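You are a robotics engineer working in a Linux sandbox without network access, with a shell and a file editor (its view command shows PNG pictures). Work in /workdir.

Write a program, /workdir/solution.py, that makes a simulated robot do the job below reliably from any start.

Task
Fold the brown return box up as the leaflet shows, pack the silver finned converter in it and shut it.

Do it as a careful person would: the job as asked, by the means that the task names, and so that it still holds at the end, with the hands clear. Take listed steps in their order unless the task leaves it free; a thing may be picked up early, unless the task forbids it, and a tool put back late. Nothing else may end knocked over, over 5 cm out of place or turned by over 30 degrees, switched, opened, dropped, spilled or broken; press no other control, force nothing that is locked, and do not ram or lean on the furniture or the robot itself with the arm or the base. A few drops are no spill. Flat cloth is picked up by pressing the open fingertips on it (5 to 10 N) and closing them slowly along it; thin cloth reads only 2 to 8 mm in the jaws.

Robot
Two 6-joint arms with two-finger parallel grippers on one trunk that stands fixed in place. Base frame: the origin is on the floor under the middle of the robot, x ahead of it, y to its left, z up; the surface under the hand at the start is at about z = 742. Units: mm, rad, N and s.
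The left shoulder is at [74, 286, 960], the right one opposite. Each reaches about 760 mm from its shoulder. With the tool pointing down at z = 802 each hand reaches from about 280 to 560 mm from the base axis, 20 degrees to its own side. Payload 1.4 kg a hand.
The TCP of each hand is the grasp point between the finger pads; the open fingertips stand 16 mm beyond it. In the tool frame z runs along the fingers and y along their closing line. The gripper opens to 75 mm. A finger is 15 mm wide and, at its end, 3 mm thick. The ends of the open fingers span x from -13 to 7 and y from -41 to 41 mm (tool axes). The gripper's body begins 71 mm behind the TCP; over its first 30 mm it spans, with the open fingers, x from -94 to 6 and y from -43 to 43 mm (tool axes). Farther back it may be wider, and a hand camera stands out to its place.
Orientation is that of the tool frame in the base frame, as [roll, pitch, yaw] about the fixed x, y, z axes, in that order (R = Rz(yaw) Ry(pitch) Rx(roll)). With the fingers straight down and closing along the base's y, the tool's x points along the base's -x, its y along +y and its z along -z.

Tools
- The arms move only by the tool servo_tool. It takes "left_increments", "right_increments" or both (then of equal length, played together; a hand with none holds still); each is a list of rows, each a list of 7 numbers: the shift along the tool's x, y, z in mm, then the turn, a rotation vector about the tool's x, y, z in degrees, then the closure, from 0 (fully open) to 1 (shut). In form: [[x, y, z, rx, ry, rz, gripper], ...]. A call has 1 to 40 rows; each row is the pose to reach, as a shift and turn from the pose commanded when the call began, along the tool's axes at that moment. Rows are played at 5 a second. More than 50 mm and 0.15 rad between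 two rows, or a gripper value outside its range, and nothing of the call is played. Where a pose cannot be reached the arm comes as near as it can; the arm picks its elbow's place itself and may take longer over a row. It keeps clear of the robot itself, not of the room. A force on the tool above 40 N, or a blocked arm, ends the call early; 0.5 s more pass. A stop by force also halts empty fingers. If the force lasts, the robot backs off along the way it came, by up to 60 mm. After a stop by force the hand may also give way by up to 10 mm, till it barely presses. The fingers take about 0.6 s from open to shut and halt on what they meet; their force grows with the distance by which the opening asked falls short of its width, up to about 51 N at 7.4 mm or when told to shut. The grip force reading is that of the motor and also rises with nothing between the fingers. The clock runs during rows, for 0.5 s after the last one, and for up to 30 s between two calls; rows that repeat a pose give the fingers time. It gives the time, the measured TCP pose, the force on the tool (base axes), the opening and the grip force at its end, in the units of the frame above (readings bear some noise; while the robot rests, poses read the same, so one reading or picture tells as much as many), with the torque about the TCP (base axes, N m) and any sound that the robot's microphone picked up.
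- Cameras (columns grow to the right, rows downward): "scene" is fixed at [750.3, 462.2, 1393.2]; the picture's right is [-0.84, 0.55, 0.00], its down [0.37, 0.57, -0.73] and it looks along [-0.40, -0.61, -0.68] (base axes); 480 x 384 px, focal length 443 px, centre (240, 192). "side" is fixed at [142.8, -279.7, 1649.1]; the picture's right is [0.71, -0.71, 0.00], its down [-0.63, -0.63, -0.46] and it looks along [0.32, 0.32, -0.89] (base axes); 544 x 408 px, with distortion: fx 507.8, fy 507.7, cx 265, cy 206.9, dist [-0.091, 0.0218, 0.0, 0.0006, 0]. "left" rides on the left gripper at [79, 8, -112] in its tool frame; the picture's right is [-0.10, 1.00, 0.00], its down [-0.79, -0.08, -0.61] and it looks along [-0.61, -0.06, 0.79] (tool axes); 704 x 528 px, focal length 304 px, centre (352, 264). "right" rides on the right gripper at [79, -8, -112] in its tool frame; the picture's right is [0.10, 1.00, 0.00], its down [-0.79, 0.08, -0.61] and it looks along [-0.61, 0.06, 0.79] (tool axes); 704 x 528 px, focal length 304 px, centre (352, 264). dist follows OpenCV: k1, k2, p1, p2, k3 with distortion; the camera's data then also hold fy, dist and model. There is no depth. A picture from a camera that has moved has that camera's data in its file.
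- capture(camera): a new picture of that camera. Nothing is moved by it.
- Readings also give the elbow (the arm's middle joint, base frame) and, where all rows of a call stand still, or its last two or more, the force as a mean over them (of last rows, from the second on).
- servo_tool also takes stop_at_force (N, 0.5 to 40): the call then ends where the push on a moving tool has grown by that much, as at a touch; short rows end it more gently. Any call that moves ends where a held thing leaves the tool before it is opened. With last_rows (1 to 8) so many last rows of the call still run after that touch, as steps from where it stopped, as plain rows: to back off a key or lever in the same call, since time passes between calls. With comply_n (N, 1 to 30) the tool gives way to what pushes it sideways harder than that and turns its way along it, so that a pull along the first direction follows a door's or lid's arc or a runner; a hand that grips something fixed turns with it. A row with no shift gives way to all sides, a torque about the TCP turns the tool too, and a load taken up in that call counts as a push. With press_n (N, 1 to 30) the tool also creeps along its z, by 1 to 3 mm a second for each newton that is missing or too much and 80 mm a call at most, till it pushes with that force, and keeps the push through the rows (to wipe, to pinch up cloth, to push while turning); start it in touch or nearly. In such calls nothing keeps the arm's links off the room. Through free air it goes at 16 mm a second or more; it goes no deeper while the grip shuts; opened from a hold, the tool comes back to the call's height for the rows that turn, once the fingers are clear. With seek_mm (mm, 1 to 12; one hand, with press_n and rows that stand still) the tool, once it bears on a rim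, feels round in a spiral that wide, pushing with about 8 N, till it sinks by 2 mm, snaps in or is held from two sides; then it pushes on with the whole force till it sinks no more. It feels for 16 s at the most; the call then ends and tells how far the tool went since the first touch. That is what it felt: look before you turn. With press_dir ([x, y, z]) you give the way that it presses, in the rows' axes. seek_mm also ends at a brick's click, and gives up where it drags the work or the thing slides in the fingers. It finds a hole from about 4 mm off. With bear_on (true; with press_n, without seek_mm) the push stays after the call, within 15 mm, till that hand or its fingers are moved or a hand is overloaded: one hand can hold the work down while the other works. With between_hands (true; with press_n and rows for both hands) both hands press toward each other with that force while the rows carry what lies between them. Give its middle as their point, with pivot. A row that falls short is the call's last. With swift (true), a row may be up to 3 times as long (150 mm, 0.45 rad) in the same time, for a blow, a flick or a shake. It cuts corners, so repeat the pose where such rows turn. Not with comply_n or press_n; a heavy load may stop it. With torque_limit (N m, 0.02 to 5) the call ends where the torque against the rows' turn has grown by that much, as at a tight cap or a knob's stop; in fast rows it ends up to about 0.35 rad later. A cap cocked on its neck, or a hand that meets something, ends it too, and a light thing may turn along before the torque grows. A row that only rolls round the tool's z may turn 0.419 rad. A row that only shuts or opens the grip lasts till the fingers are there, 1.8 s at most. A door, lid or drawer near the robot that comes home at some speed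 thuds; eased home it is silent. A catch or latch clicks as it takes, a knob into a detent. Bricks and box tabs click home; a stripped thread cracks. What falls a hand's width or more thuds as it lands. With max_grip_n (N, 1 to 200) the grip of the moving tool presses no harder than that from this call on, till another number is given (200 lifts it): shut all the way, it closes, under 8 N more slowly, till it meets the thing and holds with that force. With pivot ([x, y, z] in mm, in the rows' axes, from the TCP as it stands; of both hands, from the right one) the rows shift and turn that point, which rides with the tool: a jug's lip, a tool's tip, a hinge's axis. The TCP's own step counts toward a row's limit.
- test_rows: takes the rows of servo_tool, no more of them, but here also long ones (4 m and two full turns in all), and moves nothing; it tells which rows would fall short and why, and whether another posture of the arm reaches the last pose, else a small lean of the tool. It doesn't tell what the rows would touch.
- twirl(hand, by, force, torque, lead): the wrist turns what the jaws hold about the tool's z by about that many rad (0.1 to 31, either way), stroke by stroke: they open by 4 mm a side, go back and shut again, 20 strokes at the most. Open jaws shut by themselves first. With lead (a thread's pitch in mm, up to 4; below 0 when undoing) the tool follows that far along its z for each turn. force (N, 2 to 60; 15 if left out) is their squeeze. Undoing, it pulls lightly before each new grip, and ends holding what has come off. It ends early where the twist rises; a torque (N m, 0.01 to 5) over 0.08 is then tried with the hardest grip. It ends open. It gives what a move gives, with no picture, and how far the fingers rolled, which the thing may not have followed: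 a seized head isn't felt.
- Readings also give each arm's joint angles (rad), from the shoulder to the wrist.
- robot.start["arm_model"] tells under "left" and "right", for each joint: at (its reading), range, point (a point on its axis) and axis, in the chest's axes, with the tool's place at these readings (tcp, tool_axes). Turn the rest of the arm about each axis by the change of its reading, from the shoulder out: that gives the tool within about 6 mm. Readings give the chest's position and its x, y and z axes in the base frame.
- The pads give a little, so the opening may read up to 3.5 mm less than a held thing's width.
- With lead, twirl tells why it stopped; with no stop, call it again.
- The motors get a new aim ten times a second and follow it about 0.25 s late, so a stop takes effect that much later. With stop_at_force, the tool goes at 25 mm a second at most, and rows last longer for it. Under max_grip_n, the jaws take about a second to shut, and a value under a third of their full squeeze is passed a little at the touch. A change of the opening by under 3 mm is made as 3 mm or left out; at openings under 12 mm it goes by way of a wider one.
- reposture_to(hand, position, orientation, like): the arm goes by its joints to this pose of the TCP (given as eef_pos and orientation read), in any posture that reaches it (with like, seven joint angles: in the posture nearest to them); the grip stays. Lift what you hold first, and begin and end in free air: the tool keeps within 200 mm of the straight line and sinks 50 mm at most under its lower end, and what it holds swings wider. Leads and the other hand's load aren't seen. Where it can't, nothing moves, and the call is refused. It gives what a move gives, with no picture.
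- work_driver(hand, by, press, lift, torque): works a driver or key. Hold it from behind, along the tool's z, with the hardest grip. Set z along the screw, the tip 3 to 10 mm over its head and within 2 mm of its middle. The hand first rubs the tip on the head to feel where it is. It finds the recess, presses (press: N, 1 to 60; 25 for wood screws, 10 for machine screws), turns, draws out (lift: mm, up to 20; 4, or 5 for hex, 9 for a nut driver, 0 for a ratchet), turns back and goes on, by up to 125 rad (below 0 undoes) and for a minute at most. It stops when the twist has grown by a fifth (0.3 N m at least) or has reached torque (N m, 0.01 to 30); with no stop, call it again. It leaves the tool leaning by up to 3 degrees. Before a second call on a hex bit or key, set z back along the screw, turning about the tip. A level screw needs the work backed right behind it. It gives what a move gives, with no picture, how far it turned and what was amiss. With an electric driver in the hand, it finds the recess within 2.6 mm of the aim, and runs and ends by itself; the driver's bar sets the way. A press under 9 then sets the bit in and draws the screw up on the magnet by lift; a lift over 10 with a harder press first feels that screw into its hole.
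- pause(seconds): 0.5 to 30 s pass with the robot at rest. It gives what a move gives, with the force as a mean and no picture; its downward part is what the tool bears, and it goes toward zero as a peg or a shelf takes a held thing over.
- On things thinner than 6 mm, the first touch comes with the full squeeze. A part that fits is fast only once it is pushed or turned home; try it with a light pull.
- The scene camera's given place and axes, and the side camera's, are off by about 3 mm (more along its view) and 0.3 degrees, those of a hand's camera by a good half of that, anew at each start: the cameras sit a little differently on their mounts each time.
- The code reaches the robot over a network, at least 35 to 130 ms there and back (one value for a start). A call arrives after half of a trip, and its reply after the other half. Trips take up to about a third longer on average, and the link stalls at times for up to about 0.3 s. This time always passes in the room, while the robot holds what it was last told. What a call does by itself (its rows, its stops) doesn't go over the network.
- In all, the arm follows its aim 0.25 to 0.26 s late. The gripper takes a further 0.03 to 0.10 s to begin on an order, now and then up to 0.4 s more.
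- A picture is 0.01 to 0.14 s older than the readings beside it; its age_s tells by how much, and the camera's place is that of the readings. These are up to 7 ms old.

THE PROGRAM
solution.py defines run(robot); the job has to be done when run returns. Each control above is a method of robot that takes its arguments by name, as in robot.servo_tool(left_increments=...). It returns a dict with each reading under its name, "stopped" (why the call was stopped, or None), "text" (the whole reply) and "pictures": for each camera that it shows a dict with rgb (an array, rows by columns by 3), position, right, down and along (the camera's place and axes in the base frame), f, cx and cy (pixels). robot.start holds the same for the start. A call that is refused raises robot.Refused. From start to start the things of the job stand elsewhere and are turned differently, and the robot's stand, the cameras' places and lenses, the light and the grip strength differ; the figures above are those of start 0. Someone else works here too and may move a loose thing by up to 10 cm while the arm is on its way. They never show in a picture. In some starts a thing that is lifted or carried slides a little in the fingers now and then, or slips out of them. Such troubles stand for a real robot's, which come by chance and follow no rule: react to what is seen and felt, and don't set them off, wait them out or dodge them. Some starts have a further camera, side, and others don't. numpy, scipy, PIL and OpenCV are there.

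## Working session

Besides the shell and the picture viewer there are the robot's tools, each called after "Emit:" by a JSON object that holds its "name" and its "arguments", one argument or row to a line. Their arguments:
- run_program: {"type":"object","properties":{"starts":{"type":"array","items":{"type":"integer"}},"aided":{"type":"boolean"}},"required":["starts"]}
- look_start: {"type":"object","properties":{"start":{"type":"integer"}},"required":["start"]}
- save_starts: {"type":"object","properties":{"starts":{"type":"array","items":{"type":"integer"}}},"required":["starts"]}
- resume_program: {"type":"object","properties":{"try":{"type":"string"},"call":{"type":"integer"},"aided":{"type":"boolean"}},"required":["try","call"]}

Start 0 reads:
time_s: 0.0
left_eef_pos: [270.2, 40.4, 952.4]
left_orientation: [-3.133, 0.0, 3.14]
left_force: [-0.2, 0.1, -0.6]
left_ft_torque: [-0.02, 0.03, -0.01]
left_opening: 74.9
left_gripper_force: 0.0
left_joint angles: [0.794, 0.347, 0.0, 1.525, 1.262, 1.564, 0.792]
left_elbow: [137.2, 222.1, 1208.0]
right_eef_pos: [335.4, -278.2, 951.9]
right_orientation: [3.136, 0.002, -3.14]
right_force: [-0.1, -0.1, 0.2]
right_ft_torque: [-0.02, -0.01, -0.02]
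right_opening: 74.9
right_gripper_force: 0.0
right_joint angles: [0.066, 0.187, 0.0, 1.733, 1.22, 1.566, 0.065]
right_elbow: [128.9, -295.1, 1219.0]
chest position: [0.0, -0.0, 960.0]
chest axes: [[1.0, 0.0, 0.0], [0.0, 1.0, 0.0], [0.0, 0.0, 1.0]]
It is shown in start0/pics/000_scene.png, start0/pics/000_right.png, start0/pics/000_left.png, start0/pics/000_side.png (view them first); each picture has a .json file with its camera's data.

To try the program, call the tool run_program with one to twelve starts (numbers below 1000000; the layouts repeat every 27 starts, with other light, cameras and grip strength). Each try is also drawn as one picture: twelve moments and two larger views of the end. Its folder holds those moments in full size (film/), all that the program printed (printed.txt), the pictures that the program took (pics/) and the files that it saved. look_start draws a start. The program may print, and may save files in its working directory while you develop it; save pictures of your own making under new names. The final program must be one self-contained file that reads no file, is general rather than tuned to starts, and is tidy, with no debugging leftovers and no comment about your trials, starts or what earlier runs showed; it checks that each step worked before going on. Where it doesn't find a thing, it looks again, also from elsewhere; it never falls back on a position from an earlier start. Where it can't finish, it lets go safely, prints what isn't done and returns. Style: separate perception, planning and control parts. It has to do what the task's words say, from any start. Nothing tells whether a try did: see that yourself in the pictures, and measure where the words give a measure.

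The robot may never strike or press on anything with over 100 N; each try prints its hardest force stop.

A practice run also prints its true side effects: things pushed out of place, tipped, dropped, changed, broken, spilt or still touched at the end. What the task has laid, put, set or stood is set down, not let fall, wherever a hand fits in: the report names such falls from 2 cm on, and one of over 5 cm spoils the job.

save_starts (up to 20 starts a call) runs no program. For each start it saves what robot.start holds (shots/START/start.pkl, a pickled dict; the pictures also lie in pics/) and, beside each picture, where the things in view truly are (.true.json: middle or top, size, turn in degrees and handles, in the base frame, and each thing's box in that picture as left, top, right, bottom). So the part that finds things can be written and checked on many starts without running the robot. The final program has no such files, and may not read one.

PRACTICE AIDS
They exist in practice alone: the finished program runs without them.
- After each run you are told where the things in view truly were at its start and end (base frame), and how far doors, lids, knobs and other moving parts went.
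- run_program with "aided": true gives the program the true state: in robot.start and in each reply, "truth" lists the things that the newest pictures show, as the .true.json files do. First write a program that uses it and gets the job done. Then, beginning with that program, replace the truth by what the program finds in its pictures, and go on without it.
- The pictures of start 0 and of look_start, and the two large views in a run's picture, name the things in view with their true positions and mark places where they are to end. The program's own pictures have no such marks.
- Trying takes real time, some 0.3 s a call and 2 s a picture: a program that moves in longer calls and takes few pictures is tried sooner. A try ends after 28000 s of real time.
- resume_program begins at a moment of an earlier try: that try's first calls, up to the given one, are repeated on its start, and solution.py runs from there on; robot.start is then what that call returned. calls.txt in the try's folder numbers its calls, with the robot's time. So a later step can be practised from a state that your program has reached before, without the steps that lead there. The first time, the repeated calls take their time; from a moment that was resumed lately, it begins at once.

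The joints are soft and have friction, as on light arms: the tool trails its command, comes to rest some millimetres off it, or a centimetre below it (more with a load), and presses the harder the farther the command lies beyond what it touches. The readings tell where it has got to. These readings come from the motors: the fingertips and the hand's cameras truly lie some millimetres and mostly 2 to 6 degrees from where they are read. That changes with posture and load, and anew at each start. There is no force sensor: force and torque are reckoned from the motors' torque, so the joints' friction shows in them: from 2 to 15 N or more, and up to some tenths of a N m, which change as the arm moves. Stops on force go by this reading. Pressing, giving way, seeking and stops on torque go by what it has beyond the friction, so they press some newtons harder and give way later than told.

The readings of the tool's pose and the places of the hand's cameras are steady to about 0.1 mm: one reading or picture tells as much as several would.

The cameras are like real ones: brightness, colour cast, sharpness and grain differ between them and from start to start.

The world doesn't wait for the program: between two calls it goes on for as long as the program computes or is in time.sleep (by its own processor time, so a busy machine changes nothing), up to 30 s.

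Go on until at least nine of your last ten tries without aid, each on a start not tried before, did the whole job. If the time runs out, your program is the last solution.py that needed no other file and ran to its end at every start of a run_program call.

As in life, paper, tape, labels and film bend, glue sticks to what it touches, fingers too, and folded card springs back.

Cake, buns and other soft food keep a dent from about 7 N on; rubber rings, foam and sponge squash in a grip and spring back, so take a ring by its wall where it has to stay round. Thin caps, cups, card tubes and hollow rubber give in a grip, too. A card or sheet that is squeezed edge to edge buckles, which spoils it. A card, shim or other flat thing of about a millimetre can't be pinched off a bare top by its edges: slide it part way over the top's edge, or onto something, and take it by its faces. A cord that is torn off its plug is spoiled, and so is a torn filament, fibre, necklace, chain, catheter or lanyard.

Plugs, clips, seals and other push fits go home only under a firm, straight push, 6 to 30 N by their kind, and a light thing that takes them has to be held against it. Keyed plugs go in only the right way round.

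```bash
cd /workdir; ls -laR . | head -50; cat start0/pics/*.json; nproc; free -g; python3 -c "import cv2, scipy, numpy, sys; print(cv2.__version__, scipy.__version__, numpy.__version__, sys.version)"
```

```text
.:
total 16
drwxr-xr-x  4 agent agent 4096 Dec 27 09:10 .
drwxr-xr-x 22 root  root  4096 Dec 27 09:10 ..
drwxr-xr-x  2 agent agent 4096 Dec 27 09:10 pics
drwxr-xr-x  3 agent agent 4096 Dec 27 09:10 start0

./pics:
total 8
drwxr-xr-x 2 agent agent 4096 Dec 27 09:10 .
drwxr-xr-x 4 agent agent 4096 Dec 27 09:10 ..

./start0:
total 12
drwxr-xr-x 3 agent agent 4096 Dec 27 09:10 .
drwxr-xr-x 4 agent agent 4096 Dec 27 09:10 ..
drwxr-xr-x 2 agent agent 4096 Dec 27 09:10 pics

./start0/pics:
total 1700
drwxr-xr-x 2 agent agent   4096 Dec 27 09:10 .
drwxr-xr-x 3 agent agent   4096 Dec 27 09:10 ..
-rw-r--r-- 1 agent agent    192 Jan  1  1970 000_left.json
-rw-r--r-- 1 agent agent 497626 Jan  1  1970 000_left.png
-rw-r--r-- 1 agent agent    195 Jan  1  1970 000_right.json
-rw-r--r-- 1 agent agent 514163 Jan  1  1970 000_right.png
-rw-r--r-- 1 agent agent    195 Jan  1  1970 000_scene.json
-rw-r--r-- 1 agent agent 332033 Jan  1  1970 000_scene.png
-rw-r--r-- 1 agent agent    271 Jan  1  1970 000_side.json
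-rw-r--r-- 1 agent agent 362330 Jan  1  1970 000_side.png
{"position": [190.8, 49.3, 1064.9], "right": [0.0998, 0.995, -0.0079], "down": [0.7866, -0.074, 0.613], "along": [0.6094, -0.0675, -0.79], "f": 303.8, "cx": 352.0, "cy": 264.0, "age_s": 0.105}{"position": [256.0, -286.5, 1063.4], "right": [-0.0984, 0.9951, 0.007], "down": [0.7853, 0.0733, 0.6147], "along": [0.6113, 0.0659, -0.7887], "f": 303.8, "cx": 352.0, "cy": 264.0, "age_s": 0.11}{"position": [750.3, 462.2, 1393.2], "right": [-0.8355, 0.5495, 0.0], "down": [0.374, 0.5687, -0.7326], "along": [-0.4026, -0.6121, -0.6807], "f": 442.9, "cx": 240.0, "cy": 192.0, "age_s": 0.104}{"position": [142.8, -279.7, 1649.1], "right": [0.7077, -0.7065, 0.0], "down": [-0.6287, -0.6298, -0.4562], "along": [0.3223, 0.3229, -0.8899], "f": 507.8, "cx": 265.0, "cy": 206.9, "fy": 507.7, "dist": [-0.091, 0.0218, 0.0, 0.0006, 0], "model": "radial", "age_s": 0.113}2
               total        used        free      shared  buff/cache   available
Mem:               3           0           3           0           0           3
Swap:              0           0           0
4.12.0 1.16.1 2.3.5 3.13.15 (main, Aug  5 2026, 12:25:43) [GCC 15.3.0]
```

View /workdir/start0/pics/000_scene.png

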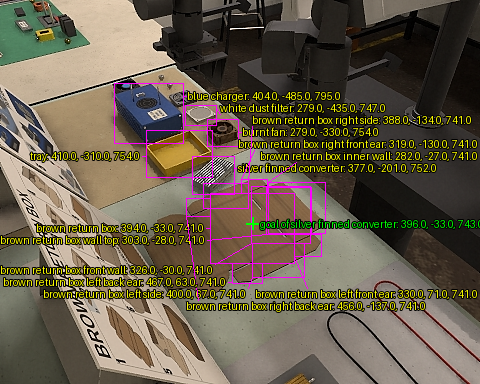

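View /workdir/start0/pics/000_right.png

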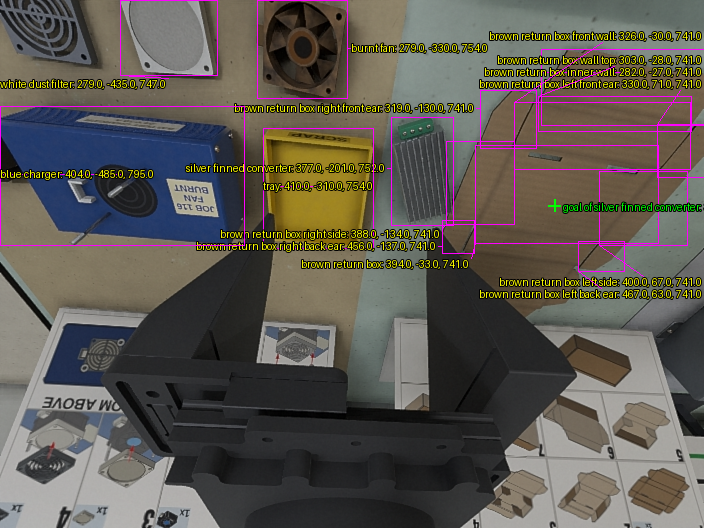

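View /workdir/start0/pics/000_left.png

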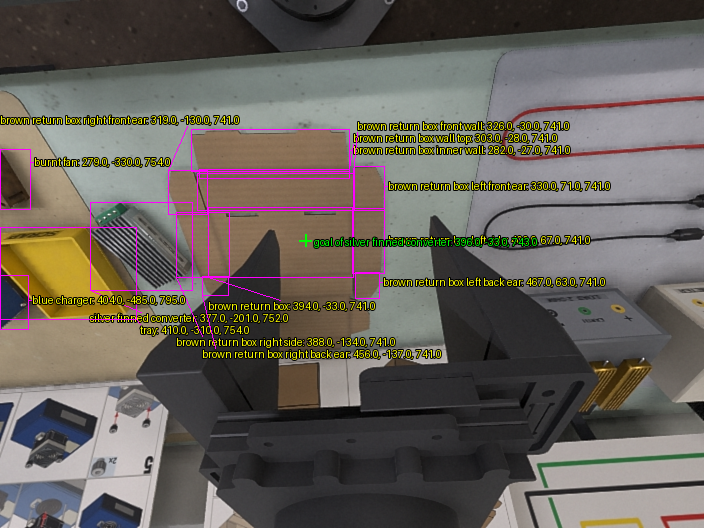

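View /workdir/start0/pics/000_side.png

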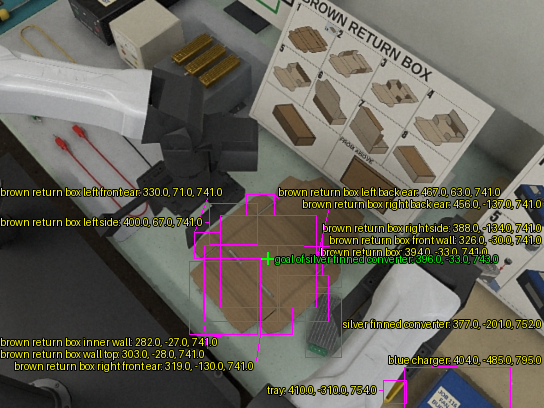

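Emit:
{"name": "save_starts", "arguments": {
  "starts": [0,1,2,3,4,5,6,7,8,9,10,11,12,13,14,15,16,17,18,19]
}}

```text
shots/0: start.pkl, pics/000_scene.true.json, pics/000_right.true.json, pics/000_left.true.json, pics/000_side.true.json
shots/1: start.pkl, pics/000_scene.true.json, pics/000_right.true.json, pics/000_left.true.json, pics/000_side.true.json
shots/2: start.pkl, pics/000_scene.true.json, pics/000_right.true.json, pics/000_left.true.json, pics/000_side.true.json
shots/3: start.pkl, pics/000_scene.true.json, pics/000_right.true.json, pics/000_left.true.json, pics/000_side.true.json
shots/4: start.pkl, pics/000_scene.true.json, pics/000_right.true.json, pics/000_left.true.json, pics/000_side.true.json
shots/5: start.pkl, pics/000_scene.true.json, pics/000_right.true.json, pics/000_left.true.json, pics/000_side.true.json
shots/6: start.pkl, pics/000_scene.true.json, pics/000_right.true.json, pics/000_left.true.json, pics/000_side.true.json
shots/7: start.pkl, pics/000_scene.true.json, pics/000_right.true.json, pics/000_left.true.json, pics/000_side.true.json
shots/8: start.pkl, pics/000_scene.true.json, pics/000_right.true.json, pics/000_left.true.json, pics/000_side.true.json
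shots/9: start.pkl, pics/000_scene.true.json, pics/000_right.true.json, pics/000_left.true.json, pics/000_side.true.json
shots/10: start.pkl, pics/000_scene.true.json, pics/000_right.true.json, pics/000_left.true.json, pics/000_side.true.json
shots/11: start.pkl, pics/000_scene.true.json, pics/000_right.true.json, pics/000_left.true.json, pics/000_side.true.json
shots/12: start.pkl, pics/000_scene.true.json, pics/000_right.true.json, pics/000_left.true.json, pics/000_side.true.json
shots/13: start.pkl, pics/000_scene.true.json, pics/000_right.true.json, pics/000_left.true.json, pics/000_side.true.json
shots/14: start.pkl, pics/000_scene.true.json, pics/000_right.true.json, pics/000_left.true.json, pics/000_side.true.json
shots/15: start.pkl, pics/000_scene.true.json, pics/000_right.true.json, pics/000_left.true.json, pics/000_side.true.json
shots/16: start.pkl, pics/000_scene.true.json, pics/000_right.true.json, pics/000_left.true.json, pics/000_side.true.json
shots/17: start.pkl, pics/000_scene.true.json, pics/000_right.true.json, pics/000_left.true.json, pics/000_side.true.json
shots/18: start.pkl, pics/000_scene.true.json, pics/000_right.true.json, pics/000_left.true.json, pics/000_side.true.json
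shots/19: start.pkl, pics/000_scene.true.json, pics/000_right.true.json, pics/000_left.true.json, pics/000_side.true.json
```

Emit:
{"name": "save_starts", "arguments": {
  "starts": [20,21,22,23,24,25,26,27,28,29,30,31,32,33,34,35,36,37,38,39]
}}

```text
shots/20: start.pkl, pics/000_scene.true.json, pics/000_right.true.json, pics/000_left.true.json, pics/000_side.true.json
shots/21: start.pkl, pics/000_scene.true.json, pics/000_right.true.json, pics/000_left.true.json, pics/000_side.true.json
shots/22: start.pkl, pics/000_scene.true.json, pics/000_right.true.json, pics/000_left.true.json, pics/000_side.true.json
shots/23: start.pkl, pics/000_scene.true.json, pics/000_right.true.json, pics/000_left.true.json, pics/000_side.true.json
shots/24: start.pkl, pics/000_scene.true.json, pics/000_right.true.json, pics/000_left.true.json, pics/000_side.true.json
shots/25: start.pkl, pics/000_scene.true.json, pics/000_right.true.json, pics/000_left.true.json, pics/000_side.true.json
shots/26: start.pkl, pics/000_scene.true.json, pics/000_right.true.json, pics/000_left.true.json, pics/000_side.true.json
shots/27: start.pkl, pics/000_scene.true.json, pics/000_right.true.json, pics/000_left.true.json, pics/000_side.true.json
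shots/28: start.pkl, pics/000_scene.true.json, pics/000_right.true.json, pics/000_left.true.json, pics/000_side.true.json
shots/29: start.pkl, pics/000_scene.true.json, pics/000_right.true.json, pics/000_left.true.json, pics/000_side.true.json
shots/30: start.pkl, pics/000_scene.true.json, pics/000_right.true.json, pics/000_left.true.json, pics/000_side.true.json
shots/31: start.pkl, pics/000_scene.true.json, pics/000_right.true.json, pics/000_left.true.json, pics/000_side.true.json
shots/32: start.pkl, pics/000_scene.true.json, pics/000_right.true.json, pics/000_left.true.json, pics/000_side.true.json
shots/33: start.pkl, pics/000_scene.true.json, pics/000_right.true.json, pics/000_left.true.json, pics/000_side.true.json
shots/34: start.pkl, pics/000_scene.true.json, pics/000_right.true.json, pics/000_left.true.json, pics/000_side.true.json
shots/35: start.pkl, pics/000_scene.true.json, pics/000_right.true.json, pics/000_left.true.json, pics/000_side.true.json
shots/36: start.pkl, pics/000_scene.true.json, pics/000_right.true.json, pics/000_left.true.json, pics/000_side.true.json
shots/37: start.pkl, pics/000_scene.true.json, pics/000_right.true.json, pics/000_left.true.json, pics/000_side.true.json
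shots/38: start.pkl, pics/000_scene.true.json, pics/000_right.true.json, pics/000_left.true.json, pics/000_side.true.json
shots/39: start.pkl, pics/000_scene.true.json, pics/000_right.true.json, pics/000_left.true.json, pics/000_side.true.json
```

```bash
cd /workdir; ls -R shots/0; cat shots/0/pics/000_scene.true.json; echo; python3 -c "
import pickle
s=pickle.load(open('shots/0/start.pkl','rb'))
for k,v in s.items():
    if k=='pictures':
        for c,p in v.items(): print(c,{a:(b if a!='rgb' else b.shape) for a,b in p.items()})
    else: print(k,repr(v))
"
```

```text
shots/0:
pics
start.pkl

shots/0/pics:
000_left.json
000_left.png
000_left.true.json
000_right.json
000_right.png
000_right.true.json
000_scene.json
000_scene.png
000_scene.true.json
000_side.json
000_side.png
000_side.true.json
{"time_s": 0.0, "things": [{"name": "brown return box", "centre": [394.0, -33.0, 741.0], "size": [163.0, 98.0, 3.0], "yaw": -93.0, "tilt": 0, "foot_top_z": [740.0, 743.0], "box": [210, 193, 294, 263]}, {"name": "silver finned converter", "centre": [377.0, -201.0, 752.0], "size": [102.0, 50.0, 24.0], "yaw": -158.0, "tilt": 0, "foot_top_z": [740.0, 764.0], "box": [192, 156, 234, 194]}, {"name": "brown return box inside", "top": [396.0, -33.0, 743.0], "size": [136.0, 61.0], "yaw": -93.0}, {"name": "burnt fan", "centre": [279.0, -330.0, 754.0], "size": [69.0, 60.0, 25.0], "yaw": -96.0, "tilt": 0, "foot_top_z": [742.0, 767.0], "box": [207, 119, 238, 146]}, {"name": "brown return box left front ear", "centre": [330.0, 71.0, 741.0], "handles": [[313.0, 64.0, 741.0]], "moves": "turns", "axis": [0.06, 1.0, 0.0], "pivot": [354.0, 70.0, 741.0], "now": -0.0, "shut_open": [90.0, 0.0], "box": [294, 234, 321, 256]}, {"name": "tray", "centre": [410.0, -310.0, 754.0], "size": [104.0, 120.0, 24.0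], "yaw": -90.0, "tilt": 0, "foot_top_z": [742.0, 766.0], "box": [146, 130, 212, 177]}, {"name": "brown return box inner wall", "centre": [282.0, -27.0, 741.0], "handles": [[271.0, -27.0, 741.0]], "moves": "turns", "axis": [0.06, 1.0, 0.0], "pivot": [300.0, -28.0, 741.0], "now": 0.0, "shut_open": [90.0, 0.0], "box": [268, 182, 325, 233]}, {"name": "brown return box wall top", "centre": [303.0, -28.0, 741.0], "moves": "turns", "axis": [0.06, 1.0, 0.0], "pivot": [307.0, -29.0, 741.0], "now": -0.0, "shut_open": [90.0, 0.0], "box": [266, 187, 311, 234]}, {"name": "brown return box front wall", "centre": [326.0, -30.0, 741.0], "moves": "turns", "axis": [0.06, 1.0, 0.0], "pivot": [345.0, -31.0, 741.0], "now": -0.0, "shut_open": [90.0, 0.0], "box": [251, 186, 310, 243]}, {"name": "brown return box left side", "centre": [400.0, 67.0, 741.0], "moves": "turns", "axis": [1.0, -0.06, 0.0], "pivot": [399.0, 48.0, 741.0], "now": 0.0, "shut_open": [90.0, 0.0], "box": [252, 243, 304, 277]}, {"name": "brown return box right front ear", "centre": [319.0, -130.0, 741.0], "handles": [[302.0, -125.0, 741.0]], "moves": "turns", "axis": [0.06, 1.0, 0.0], "pivot": [343.0, -132.0, 741.0], "now": -0.0, "shut_open": [90.0, 0.0], "box": [241, 179, 267, 193]}, {"name": "brown return box right side", "centre": [388.0, -134.0, 741.0], "moves": "turns", "axis": [-1.0, 0.06, 0.0], "pivot": [390.0, -115.0, 741.0], "now": 0.0, "shut_open": [90.0, 0.0], "box": [203, 183, 248, 208]}, {"name": "white dust filter", "centre": [279.0, -435.0, 747.0], "size": [60.0, 60.0, 10.0], "yaw": -87.0, "tilt": 0, "foot_top_z": [742.0, 752.0], "box": [185, 105, 216, 125]}, {"name": "brown return box right back ear", "centre": [456.0, -137.0, 741.0], "handles": [[472.0, -134.0, 741.0]], "moves": "turns", "axis": [-0.06, -1.0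, 0.0], "pivot": [434.0, -137.0, 741.0], "now": 0.0, "shut_open": [90.0, 0.0], "box": [186, 198, 210, 216]}, {"name": "blue charger", "centre": [404.0, -485.0, 795.0], "size": [176.0, 108.0, 108.0], "yaw": -90.0, "tilt": 0, "foot_top_z": [742.0, 849.0], "box": [114, 83, 183, 143]}, {"name": "brown return box left back ear", "centre": [467.0, 63.0, 741.0], "handles": [[482.0, 54.0, 741.0]], "moves": "turns", "axis": [-0.06, -1.0, 0.0], "pivot": [445.0, 65.0, 741.0], "now": 0.0, "shut_open": [90.0, 0.0], "box": [232, 263, 262, 283]}]}
stopped None
text 'time_s: 0.0\nleft_eef_pos: [270.2, 40.4, 952.4]\nleft_orientation: [-3.133, 0.0, 3.14]\nleft_force: [-0.2, 0.1, -0.6]\nleft_ft_torque: [-0.02, 0.03, -0.01]\nleft_opening: 74.9\nleft_gripper_force: 0.0\nleft_joint angles: [0.794, 0.347, 0.0, 1.525, 1.262, 1.564, 0.792]\nleft_elbow: [137.2, 222.1, 1208.0]\nright_eef_pos: [335.4, -278.2, 951.9]\nright_orientation: [3.136, 0.002, -3.14]\nright_force: [-0.1, -0.1, 0.2]\nright_ft_torque: [-0.02, -0.01, -0.02]\nright_opening: 74.9\nright_gripper_force: 0.0\nright_joint angles: [0.066, 0.187, 0.0, 1.733, 1.22, 1.566, 0.065]\nright_elbow: [128.9, -295.1, 1219.0]\nchest position: [0.0, -0.0, 960.0]\nchest axes: [[1.0, 0.0, 0.0], [0.0, 1.0, 0.0], [0.0, 0.0, 1.0]]'
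time_s 0.0
left_eef_pos [270.2, 40.4, 952.4]
left_orientation [-3.133, 0.0, 3.14]
left_force [-0.2, 0.1, -0.6]
left_ft_torque [-0.02, 0.03, -0.01]
left_opening 74.9
left_gripper_force 0.0
left_joint angles [0.794, 0.347, 0.0, 1.525, 1.262, 1.564, 0.792]
left_elbow [137.2, 222.1, 1208.0]
right_eef_pos [335.4, -278.2, 951.9]
right_orientation [3.136, 0.002, -3.14]
right_force [-0.1, -0.1, 0.2]
right_ft_torque [-0.02, -0.01, -0.02]
right_opening 74.9
right_gripper_force 0.0
right_joint angles [0.066, 0.187, 0.0, 1.733, 1.22, 1.566, 0.065]
right_elbow [128.9, -295.1, 1219.0]
chest position [0.0, -0.0, 960.0]
chest axes [[1.0, 0.0, 0.0], [0.0, 1.0, 0.0], [0.0, 0.0, 1.0]]
scene {'position': array([ 750.3,  462.2, 1393.2]), 'right': array([-0.8355,  0.5495,  0.    ]), 'down': array([ 0.374 ,  0.5687, -0.7326]), 'along': array([-0.4026, -0.6121, -0.6807]), 'f': 442.9, 'cx': 240.0, 'cy': 192.0, 'age_s': 0.104, 'rgb': (384, 480, 3)}
right {'position': array([ 256. , -286.5, 1063.4]), 'right': array([-0.0984,  0.9951,  0.007 ]), 'down': array([0.7853, 0.0733, 0.6147]), 'along': array([ 0.6113,  0.0659, -0.7887]), 'f': 303.8, 'cx': 352.0, 'cy': 264.0, 'age_s': 0.11, 'rgb': (528, 704, 3)}
left {'position': array([ 190.8,   49.3, 1064.9]), 'right': array([ 0.0998,  0.995 , -0.0079]), 'down': array([ 0.7866, -0.074 ,  0.613 ]), 'along': array([ 0.6094, -0.0675, -0.79  ]), 'f': 303.8, 'cx': 352.0, 'cy': 264.0, 'age_s': 0.105, 'rgb': (528, 704, 3)}
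side {'position': array([ 142.8, -279.7, 1649.1]), 'right': array([ 0.7077, -0.7065,  0.    ]), 'down': array([-0.6287, -0.6298, -0.4562]), 'along': array([ 0.3223,  0.3229, -0.8899]), 'f': 507.8, 'cx': 265.0, 'cy': 206.9, 'fy': 507.7, 'dist': array([-0.091 ,  0.0218,  0.    ,  0.0006,  0.    ]), 'model': 'radial', 'age_s': 0.113, 'rgb': (408, 544, 3)}
arm_model {'left': {'at': [0.79378, 0.34767, 0.0, 1.52542, 1.26205, 1.56382, 0.79151], 'range': [[-2.58309, 3.01942], [-1.53589, 2.05949], [0.0, 0.0], [0.03491, 3.05433], [-1.53589, 1.53589], [0.03491, 3.10669], [-2.05949, 2.05949]], 'point': [[60.0, 300.0, -40.9], [74.0, 285.7, 0.0], [74.0, 285.7, 0.0], [137.1, 221.6, 248.2], [313.6, 42.1, 232.6], [341.6, 13.6, 158.8], [313.9, 41.4, 123.3]], 'axis': [[0.0, 0.0, -1.0], [0.713, 0.7012, 0.0], [0.0, 0.0, 0.0], [0.713, 0.7012, 0.0], [0.713, 0.7012, 0.0], [0.7012, -0.713, 0.0065], [0.0004, 0.0095, 1.0]], 'slides': [False, False, False, False, False, False, False], 'tcp': [269.9, 40.3, -7.7], 'tool_axes': [[-1.0, 0.0022, 0.0003], [0.0022, 1.0, -0.0095], [-0.0004, -0.0095, -1.0]]}, 'right': {'at': [0.06597, 0.18588, 0.0, 1.73381, 1.21964, 1.56556, 0.0651], 'range': [[-2.58309, 3.01942], [-1.53589, 2.05949], [0.0, 0.0], [0.03491, 3.05433], [-1.53589, 1.53589], [0.03491, 3.10669], [-2.05949, 2.05949]], 'point': [[60.0, -300.0, -40.9], [80.0, -298.7, 0.0], [80.0, -298.7, 0.0], [128.6, -295.4, 259.5], [378.8, -278.9, 232.1], [418.4, -276.3, 158.2], [379.1, -278.7, 122.8]], 'axis': [[0.0, 0.0, 1.0], [-0.066, 0.9978, 0.0], [0.0, 0.0, 0.0], [-0.066, 0.9978, 0.0], [-0.066, 0.9978, 0.0], [-0.9978, -0.066, -0.0021], [0.0018, 0.0054, -1.0]], 'slides': [False, False, False, False, False, False, False], 'tcp': [335.3, -278.1, -8.3], 'tool_axes': [[-1.0, -0.0009, -0.0018], [-0.0009, 1.0, 0.0054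], [0.0018, 0.0054, -1.0]]}}
```

```bash
cd /workdir; python3 -c "
import json,glob
for s in range(40):
    T={}
    for c in ['scene','left','right','side']:
        try:
            for t in json.load(open(f'shots/{s}/pics/000_{c}.true.json'))['things']: T[t['name']]=t
        except Exception as e: print('no',c)
    b=T.get('brown return box'); c=T.get('silver finned converter')
    print(s,b['centre'],b['size'],b['yaw'],'|',c['centre'],c['size'],c['yaw'], len(T), [n for n in T if not n.startswith('brown') and not n.startswith('silver')])
"
python3 -c "
import json,glob
for s in [0,1]:
    T={}
    for c in ['scene','left','right','side']:
        for t in json.load(open(f'/workdir/shots/{s}/pics/000_{c}.true.json'))['things']: T[t['name']]=t
    for n,t in T.items(): print({k:v for k,v in t.items() if k!='box'})
"

```

```text
0 [394.0, -33.0, 741.0] [163.0, 98.0, 3.0] -93.0 | [377.0, -201.0, 752.0] [102.0, 50.0, 24.0] -158.0 16 ['burnt fan', 'tray', 'white dust filter', 'blue charger']
1 [386.0, 92.0, 741.0] [163.0, 98.0, 3.0] -77.0 | [328.0, -132.0, 752.0] [102.0, 50.0, 24.0] 17.0 16 ['burnt fan', 'tray']
2 [390.0, 116.0, 741.0] [163.0, 98.0, 3.0] -76.0 | [457.0, -97.0, 752.0] [102.0, 50.0, 24.0] 22.0 16 ['burnt fan', 'tray']
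3 [421.0, 76.0, 741.0] [163.0, 98.0, 3.0] -100.0 | [432.0, -94.0, 752.0] [102.0, 50.0, 24.0] -166.0 16 ['grey finger guard', 'blue charger', 'white dust filter']
4 [384.0, 168.0, 741.0] [163.0, 98.0, 3.0] -67.0 | [461.0, -16.0, 752.0] [102.0, 50.0, 24.0] 141.0 16 ['new fan', 'blue charger', 'grey finger guard', 'white dust filter', 'black test lead']
5 [381.0, 97.0, 741.0] [163.0, 98.0, 3.0] -81.0 | [534.0, -86.0, 752.0] [102.0, 50.0, 24.0] -122.0 16 ['grey finger guard', 'white dust filter', 'blue charger']
6 [496.0, 118.0, 741.0] [163.0, 98.0, 3.0] -121.0 | [385.0, -67.0, 753.0] [102.0, 50.0, 24.0] 74.0 16 ['burnt fan', 'white dust filter', 'tray', 'blue charger']
7 [313.0, 53.0, 741.0] [163.0, 98.0, 3.0] -84.0 | [287.0, -128.0, 752.0] [102.0, 50.0, 24.0] 45.0 16 ['burnt fan']
8 [362.0, 137.0, 741.0] [163.0, 98.0, 3.0] -80.0 | [468.0, -89.0, 752.0] [102.0, 50.0, 24.0] -176.0 16 ['blue charger', 'new fan', 'grey finger guard', 'white dust filter', 'black test lead']
9 [384.0, 87.0, 741.0] [163.0, 98.0, 3.0] -92.0 | [593.0, -94.0, 752.0] [102.0, 50.0, 24.0] -14.0 16 ['burnt fan', 'tray', 'white dust filter']
10 [323.0, 94.0, 741.0] [163.0, 98.0, 3.0] -99.0 | [451.0, -68.0, 752.0] [102.0, 50.0, 24.0] -3.0 16 ['blue charger', 'grey finger guard', 'white dust filter', 'new fan', 'burnt fan']
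11 [426.0, 80.0, 741.0] [163.0, 98.0, 3.0] -92.0 | [500.0, -125.0, 752.0] [102.0, 50.0, 24.0] 75.0 16 ['grey finger guard', 'white dust filter', 'blue charger', 'burnt fan', 'black test lead', 'new fan']
12 [310.0, 163.0, 741.0] [163.0, 98.0, 3.0] -64.0 | [240.0, -25.0, 752.0] [102.0, 50.0, 24.0] 63.0 16 ['burnt fan', 'tray']
13 [301.0, 135.0, 741.0] [163.0, 98.0, 3.0] -104.0 | [372.0, -82.0, 752.0] [102.0, 50.0, 24.0] 122.0 16 ['blue charger', 'new fan', 'grey finger guard', 'white dust filter']
14 [395.0, 137.0, 741.0] [163.0, 98.0, 3.0] -62.0 | [234.0, -39.0, 752.0] [102.0, 50.0, 24.0] -4.0 16 ['burnt fan', 'tray']
15 [405.0, 109.0, 741.0] [163.0, 98.0, 3.0] -97.0 | [401.0, -100.0, 752.0] [102.0, 50.0, 24.0] 20.0 16 ['burnt fan', 'tray', 'white dust filter']
16 [394.0, 75.0, 741.0] [163.0, 98.0, 3.0] -65.0 | [452.0, -90.0, 752.0] [102.0, 50.0, 24.0] -139.0 16 ['new fan', 'grey finger guard', 'blue charger', 'white dust filter']
17 [380.0, 137.0, 741.0] [163.0, 98.0, 3.0] -61.0 | [357.0, -46.0, 752.0] [102.0, 50.0, 24.0] 24.0 16 ['burnt fan', 'tray']
18 [364.0, 99.0, 741.0] [163.0, 98.0, 3.0] -109.0 | [499.0, -83.0, 752.0] [102.0, 50.0, 24.0] 5.0 16 ['grey finger guard', 'white dust filter', 'blue charger']
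19 [327.0, 123.0, 741.0] [163.0, 98.0, 3.0] -84.0 | [343.0, -81.0, 752.0] [102.0, 50.0, 24.0] -8.0 16 ['tray', 'burnt fan']
20 [334.0, 124.0, 741.0] [163.0, 98.0, 3.0] -128.0 | [241.0, -81.0, 752.0] [102.0, 50.0, 24.0] 21.0 16 ['black test lead', 'burnt fan', 'tray']
21 [267.0, 137.0, 741.0] [163.0, 98.0, 3.0] -93.0 | [333.0, -30.0, 752.0] [102.0, 50.0, 24.0] 165.0 16 ['burnt fan', 'tray']
22 [327.0, 199.0, 741.0] [163.0, 98.0, 3.0] -94.0 | [462.0, -30.0, 752.0] [102.0, 50.0, 24.0] -116.0 16 ['blue charger', 'grey finger guard', 'white dust filter', 'new fan', 'black test lead', 'burnt fan']
23 [329.0, 137.0, 741.0] [163.0, 98.0, 3.0] -87.0 | [463.0, -36.0, 752.0] [102.0, 50.0, 24.0] 143.0 16 ['new fan', 'blue charger', 'grey finger guard']
24 [335.0, 163.0, 741.0] [163.0, 98.0, 3.0] -60.0 | [403.0, -53.0, 752.0] [102.0, 50.0, 24.0] -163.0 16 ['grey finger guard', 'blue charger', 'white dust filter', 'new fan']
25 [390.0, 11.0, 741.0] [163.0, 98.0, 3.0] -102.0 | [369.0, -142.0, 752.0] [102.0, 50.0, 24.0] -13.0 16 ['burnt fan', 'tray']
26 [396.0, 202.0, 741.0] [163.0, 98.0, 3.0] -121.0 | [383.0, 12.0, 752.0] [102.0, 50.0, 24.0] -143.0 16 ['blue charger', 'new fan', 'grey finger guard', 'white dust filter']
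27 [394.0, -33.0, 741.0] [163.0, 98.0, 3.0] -93.0 | [377.0, -201.0, 752.0] [102.0, 50.0, 24.0] -158.0 16 ['burnt fan', 'tray']
28 [386.0, 92.0, 741.0] [163.0, 98.0, 3.0] -77.0 | [328.0, -132.0, 752.0] [102.0, 50.0, 24.0] 17.0 16 ['burnt fan']
29 [390.0, 116.0, 741.0] [163.0, 98.0, 3.0] -76.0 | [457.0, -97.0, 752.0] [102.0, 50.0, 24.0] 22.0 16 ['grey finger guard', 'white dust filter', 'blue charger', 'new fan', 'burnt fan']
30 [421.0, 76.0, 741.0] [163.0, 98.0, 3.0] -100.0 | [432.0, -94.0, 752.0] [102.0, 50.0, 24.0] -166.0 16 ['burnt fan', 'tray']
31 [384.0, 168.0, 741.0] [163.0, 98.0, 3.0] -67.0 | [461.0, -16.0, 752.0] [102.0, 50.0, 24.0] 141.0 16 ['blue charger', 'grey finger guard', 'new fan', 'white dust filter', 'burnt fan']
32 [381.0, 97.0, 741.0] [163.0, 98.0, 3.0] -81.0 | [534.0, -86.0, 752.0] [102.0, 50.0, 24.0] -122.0 16 ['grey finger guard', 'new fan', 'blue charger', 'white dust filter']
33 [496.0, 118.0, 741.0] [163.0, 98.0, 3.0] -121.0 | [385.0, -67.0, 753.0] [102.0, 50.0, 24.0] 74.0 16 ['burnt fan', 'tray', 'white dust filter']
34 [313.0, 53.0, 741.0] [163.0, 98.0, 3.0] -84.0 | [287.0, -128.0, 752.0] [102.0, 50.0, 24.0] 45.0 16 ['tray', 'burnt fan']
35 [362.0, 137.0, 741.0] [163.0, 98.0, 3.0] -80.0 | [468.0, -89.0, 752.0] [102.0, 50.0, 24.0] -176.0 16 ['tray', 'burnt fan']
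36 [384.0, 87.0, 741.0] [163.0, 98.0, 3.0] -92.0 | [593.0, -94.0, 752.0] [102.0, 50.0, 24.0] -14.0 16 ['grey finger guard', 'white dust filter', 'blue charger', 'new fan', 'burnt fan']
37 [323.0, 94.0, 741.0] [163.0, 98.0, 3.0] -99.0 | [451.0, -68.0, 752.0] [102.0, 50.0, 24.0] -3.0 16 ['blue charger', 'grey finger guard', 'white dust filter', 'new fan']
38 [426.0, 81.0, 741.0] [163.0, 98.0, 3.0] -92.0 | [500.0, -125.0, 752.0] [102.0, 50.0, 24.0] 75.0 16 ['grey finger guard', 'white dust filter', 'blue charger', 'burnt fan']
39 [310.0, 163.0, 741.0] [163.0, 98.0, 3.0] -64.0 | [240.0, -25.0, 752.0] [102.0, 50.0, 24.0] 63.0 16 ['burnt fan', 'tray']
{'name': 'brown return box', 'centre': [394.0, -33.0, 741.0], 'size': [163.0, 98.0, 3.0], 'yaw': -93.0, 'tilt': 0, 'foot_top_z': [740.0, 743.0]}
{'name': 'silver finned converter', 'centre': [377.0, -201.0, 752.0], 'size': [102.0, 50.0, 24.0], 'yaw': -158.0, 'tilt': 0, 'foot_top_z': [740.0, 764.0]}
{'name': 'brown return box inside', 'top': [396.0, -33.0, 743.0], 'size': [136.0, 61.0], 'yaw': -93.0}
{'name': 'burnt fan', 'centre': [279.0, -330.0, 754.0], 'size': [69.0, 60.0, 25.0], 'yaw': -96.0, 'tilt': 0, 'foot_top_z': [742.0, 767.0]}
{'name': 'brown return box left front ear', 'centre': [330.0, 71.0, 741.0], 'handles': [[313.0, 64.0, 741.0]], 'moves': 'turns', 'axis': [0.06, 1.0, 0.0], 'pivot': [354.0, 70.0, 741.0], 'now': -0.0, 'shut_open': [90.0, 0.0]}
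{'name': 'tray', 'centre': [410.0, -310.0, 754.0], 'size': [104.0, 120.0, 24.0], 'yaw': -90.0, 'tilt': 0, 'foot_top_z': [742.0, 766.0]}
{'name': 'brown return box inner wall', 'centre': [282.0, -27.0, 741.0], 'handles': [[271.0, -27.0, 741.0]], 'moves': 'turns', 'axis': [0.06, 1.0, 0.0], 'pivot': [300.0, -28.0, 741.0], 'now': 0.0, 'shut_open': [90.0, 0.0]}
{'name': 'brown return box wall top', 'centre': [303.0, -28.0, 741.0], 'moves': 'turns', 'axis': [0.06, 1.0, 0.0], 'pivot': [307.0, -29.0, 741.0], 'now': -0.0, 'shut_open': [90.0, 0.0]}
{'name': 'brown return box front wall', 'centre': [326.0, -30.0, 741.0], 'moves': 'turns', 'axis': [0.06, 1.0, 0.0], 'pivot': [345.0, -31.0, 741.0], 'now': -0.0, 'shut_open': [90.0, 0.0]}
{'name': 'brown return box left side', 'centre': [400.0, 67.0, 741.0], 'moves': 'turns', 'axis': [1.0, -0.06, 0.0], 'pivot': [399.0, 48.0, 741.0], 'now': 0.0, 'shut_open': [90.0, 0.0]}
{'name': 'brown return box right front ear', 'centre': [319.0, -130.0, 741.0], 'handles': [[302.0, -125.0, 741.0]], 'moves': 'turns', 'axis': [0.06, 1.0, 0.0], 'pivot': [343.0, -132.0, 741.0], 'now': -0.0, 'shut_open': [90.0, 0.0]}
{'name': 'brown return box right side', 'centre': [388.0, -134.0, 741.0], 'moves': 'turns', 'axis': [-1.0, 0.06, 0.0], 'pivot': [390.0, -115.0, 741.0], 'now': 0.0, 'shut_open': [90.0, 0.0]}
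{'name': 'white dust filter', 'centre': [279.0, -435.0, 747.0], 'size': [60.0, 60.0, 10.0], 'yaw': -87.0, 'tilt': 0, 'foot_top_z': [742.0, 752.0]}
{'name': 'brown return box right back ear', 'centre': [456.0, -137.0, 741.0], 'handles': [[472.0, -134.0, 741.0]], 'moves': 'turns', 'axis': [-0.06, -1.0, 0.0], 'pivot': [434.0, -137.0, 741.0], 'now': 0.0, 'shut_open': [90.0, 0.0]}
{'name': 'blue charger', 'centre': [404.0, -485.0, 795.0], 'size': [176.0, 108.0, 108.0], 'yaw': -90.0, 'tilt': 0, 'foot_top_z': [742.0, 849.0]}
{'name': 'brown return box left back ear', 'centre': [467.0, 63.0, 741.0], 'handles': [[482.0, 54.0, 741.0]], 'moves': 'turns', 'axis': [-0.06, -1.0, 0.0], 'pivot': [445.0, 65.0, 741.0], 'now': 0.0, 'shut_open': [90.0, 0.0]}
{'name': 'brown return box', 'centre': [386.0, 92.0, 741.0], 'size': [163.0, 98.0, 3.0], 'yaw': -77.0, 'tilt': 0, 'foot_top_z': [740.0, 743.0]}
{'name': 'silver finned converter', 'centre': [328.0, -132.0, 752.0], 'size': [102.0, 50.0, 24.0], 'yaw': 17.0, 'tilt': 0, 'foot_top_z': [740.0, 764.0]}
{'name': 'brown return box inside', 'top': [387.0, 93.0, 743.0], 'size': [136.0, 61.0], 'yaw': -77.0}
{'name': 'brown return box left side', 'centre': [364.0, 191.0, 741.0], 'moves': 'turns', 'axis': [0.98, 0.22, 0.0], 'pivot': [368.0, 172.0, 741.0], 'now': 0.0, 'shut_open': [90.0, 0.0]}
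{'name': 'brown return box left front ear', 'centre': [296.0, 175.0, 741.0], 'handles': [[281.0, 164.0, 741.0]], 'moves': 'turns', 'axis': [-0.22, 0.98, 0.0], 'pivot': [319.0, 181.0, 741.0], 'now': -0.0, 'shut_open': [90.0, 0.0]}
{'name': 'brown return box right front ear', 'centre': [340.0, -21.0, 741.0], 'handles': [[322.0, -20.0, 741.0]], 'moves': 'turns', 'axis': [-0.22, 0.98, 0.0], 'pivot': [363.0, -16.0, 741.0], 'now': -0.0, 'shut_open': [90.0, 0.0]}
{'name': 'brown return box left back ear', 'centre': [430.0, 205.0, 741.0], 'handles': [[447.0, 201.0, 741.0]], 'moves': 'turns', 'axis': [0.22, -0.98, 0.0], 'pivot': [408.0, 201.0, 741.0], 'now': 0.0, 'shut_open': [90.0, 0.0]}
{'name': 'brown return box front wall', 'centre': [319.0, 77.0, 741.0], 'moves': 'turns', 'axis': [-0.22, 0.98, 0.0], 'pivot': [338.0, 82.0, 741.0], 'now': -0.0, 'shut_open': [90.0, 0.0]}
{'name': 'brown return box wall top', 'centre': [297.0, 73.0, 741.0], 'moves': 'turns', 'axis': [-0.22, 0.98, 0.0], 'pivot': [301.0, 73.0, 741.0], 'now': -0.0, 'shut_open': [90.0, 0.0]}
{'name': 'brown return box back wall', 'centre': [452.0, 107.0, 741.0], 'moves': 'turns', 'axis': [0.22, -0.98, 0.0], 'pivot': [434.0, 103.0, 741.0], 'now': 0.0, 'shut_open': [90.0, 0.0]}
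{'name': 'brown return box inner wall', 'centre': [276.0, 68.0, 741.0], 'handles': [[266.0, 66.0, 741.0]], 'moves': 'turns', 'axis': [-0.22, 0.98, 0.0], 'pivot': [294.0, 72.0, 741.0], 'now': 0.0, 'shut_open': [90.0, 0.0]}
{'name': 'brown return box right side', 'centre': [408.0, -6.0, 741.0], 'moves': 'turns', 'axis': [-0.98, -0.22, 0.0], 'pivot': [404.0, 13.0, 741.0], 'now': 0.0, 'shut_open': [90.0, 0.0]}
{'name': 'brown return box left lid wing', 'centre': [497.0, 209.0, 741.0], 'handles': [[503.0, 220.0, 741.0]], 'moves': 'turns', 'axis': [0.98, 0.22, 0.0], 'pivot': [497.0, 196.0, 741.0], 'now': 0.0, 'shut_open': [90.0, 0.0]}
{'name': 'brown return box lid', 'centre': [514.0, 121.0, 741.0], 'moves': 'turns', 'axis': [0.22, -0.98, 0.0], 'pivot': [471.0, 111.0, 741.0], 'now': 0.0, 'shut_open': [90.0, 0.0]}
{'name': 'burnt fan', 'centre': [279.0, -280.0, 754.0], 'size': [69.0, 60.0, 25.0], 'yaw': -96.0, 'tilt': 0, 'foot_top_z': [742.0, 767.0]}
{'name': 'tray', 'centre': [410.0, -260.0, 754.0], 'size': [104.0, 120.0, 24.0], 'yaw': -90.0, 'tilt': 0, 'foot_top_z': [742.0, 766.0]}
```

```bash
cd /workdir; mkdir -p v; python3 -c "
import cv2
im=cv2.imread('shots/0/pics/000_side.png'); cv2.imwrite('v/a.png',cv2.resize(im[0:230,240:520],None,fx=4,fy=4,interpolation=cv2.INTER_CUBIC))
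im=cv2.imread('shots/0/pics/000_left.png'); cv2.imwrite('v/b.png',cv2.resize(im[100:400,60:460],None,fx=3,fy=3,interpolation=cv2.INTER_CUBIC))
"
```

```text
(no output)
```

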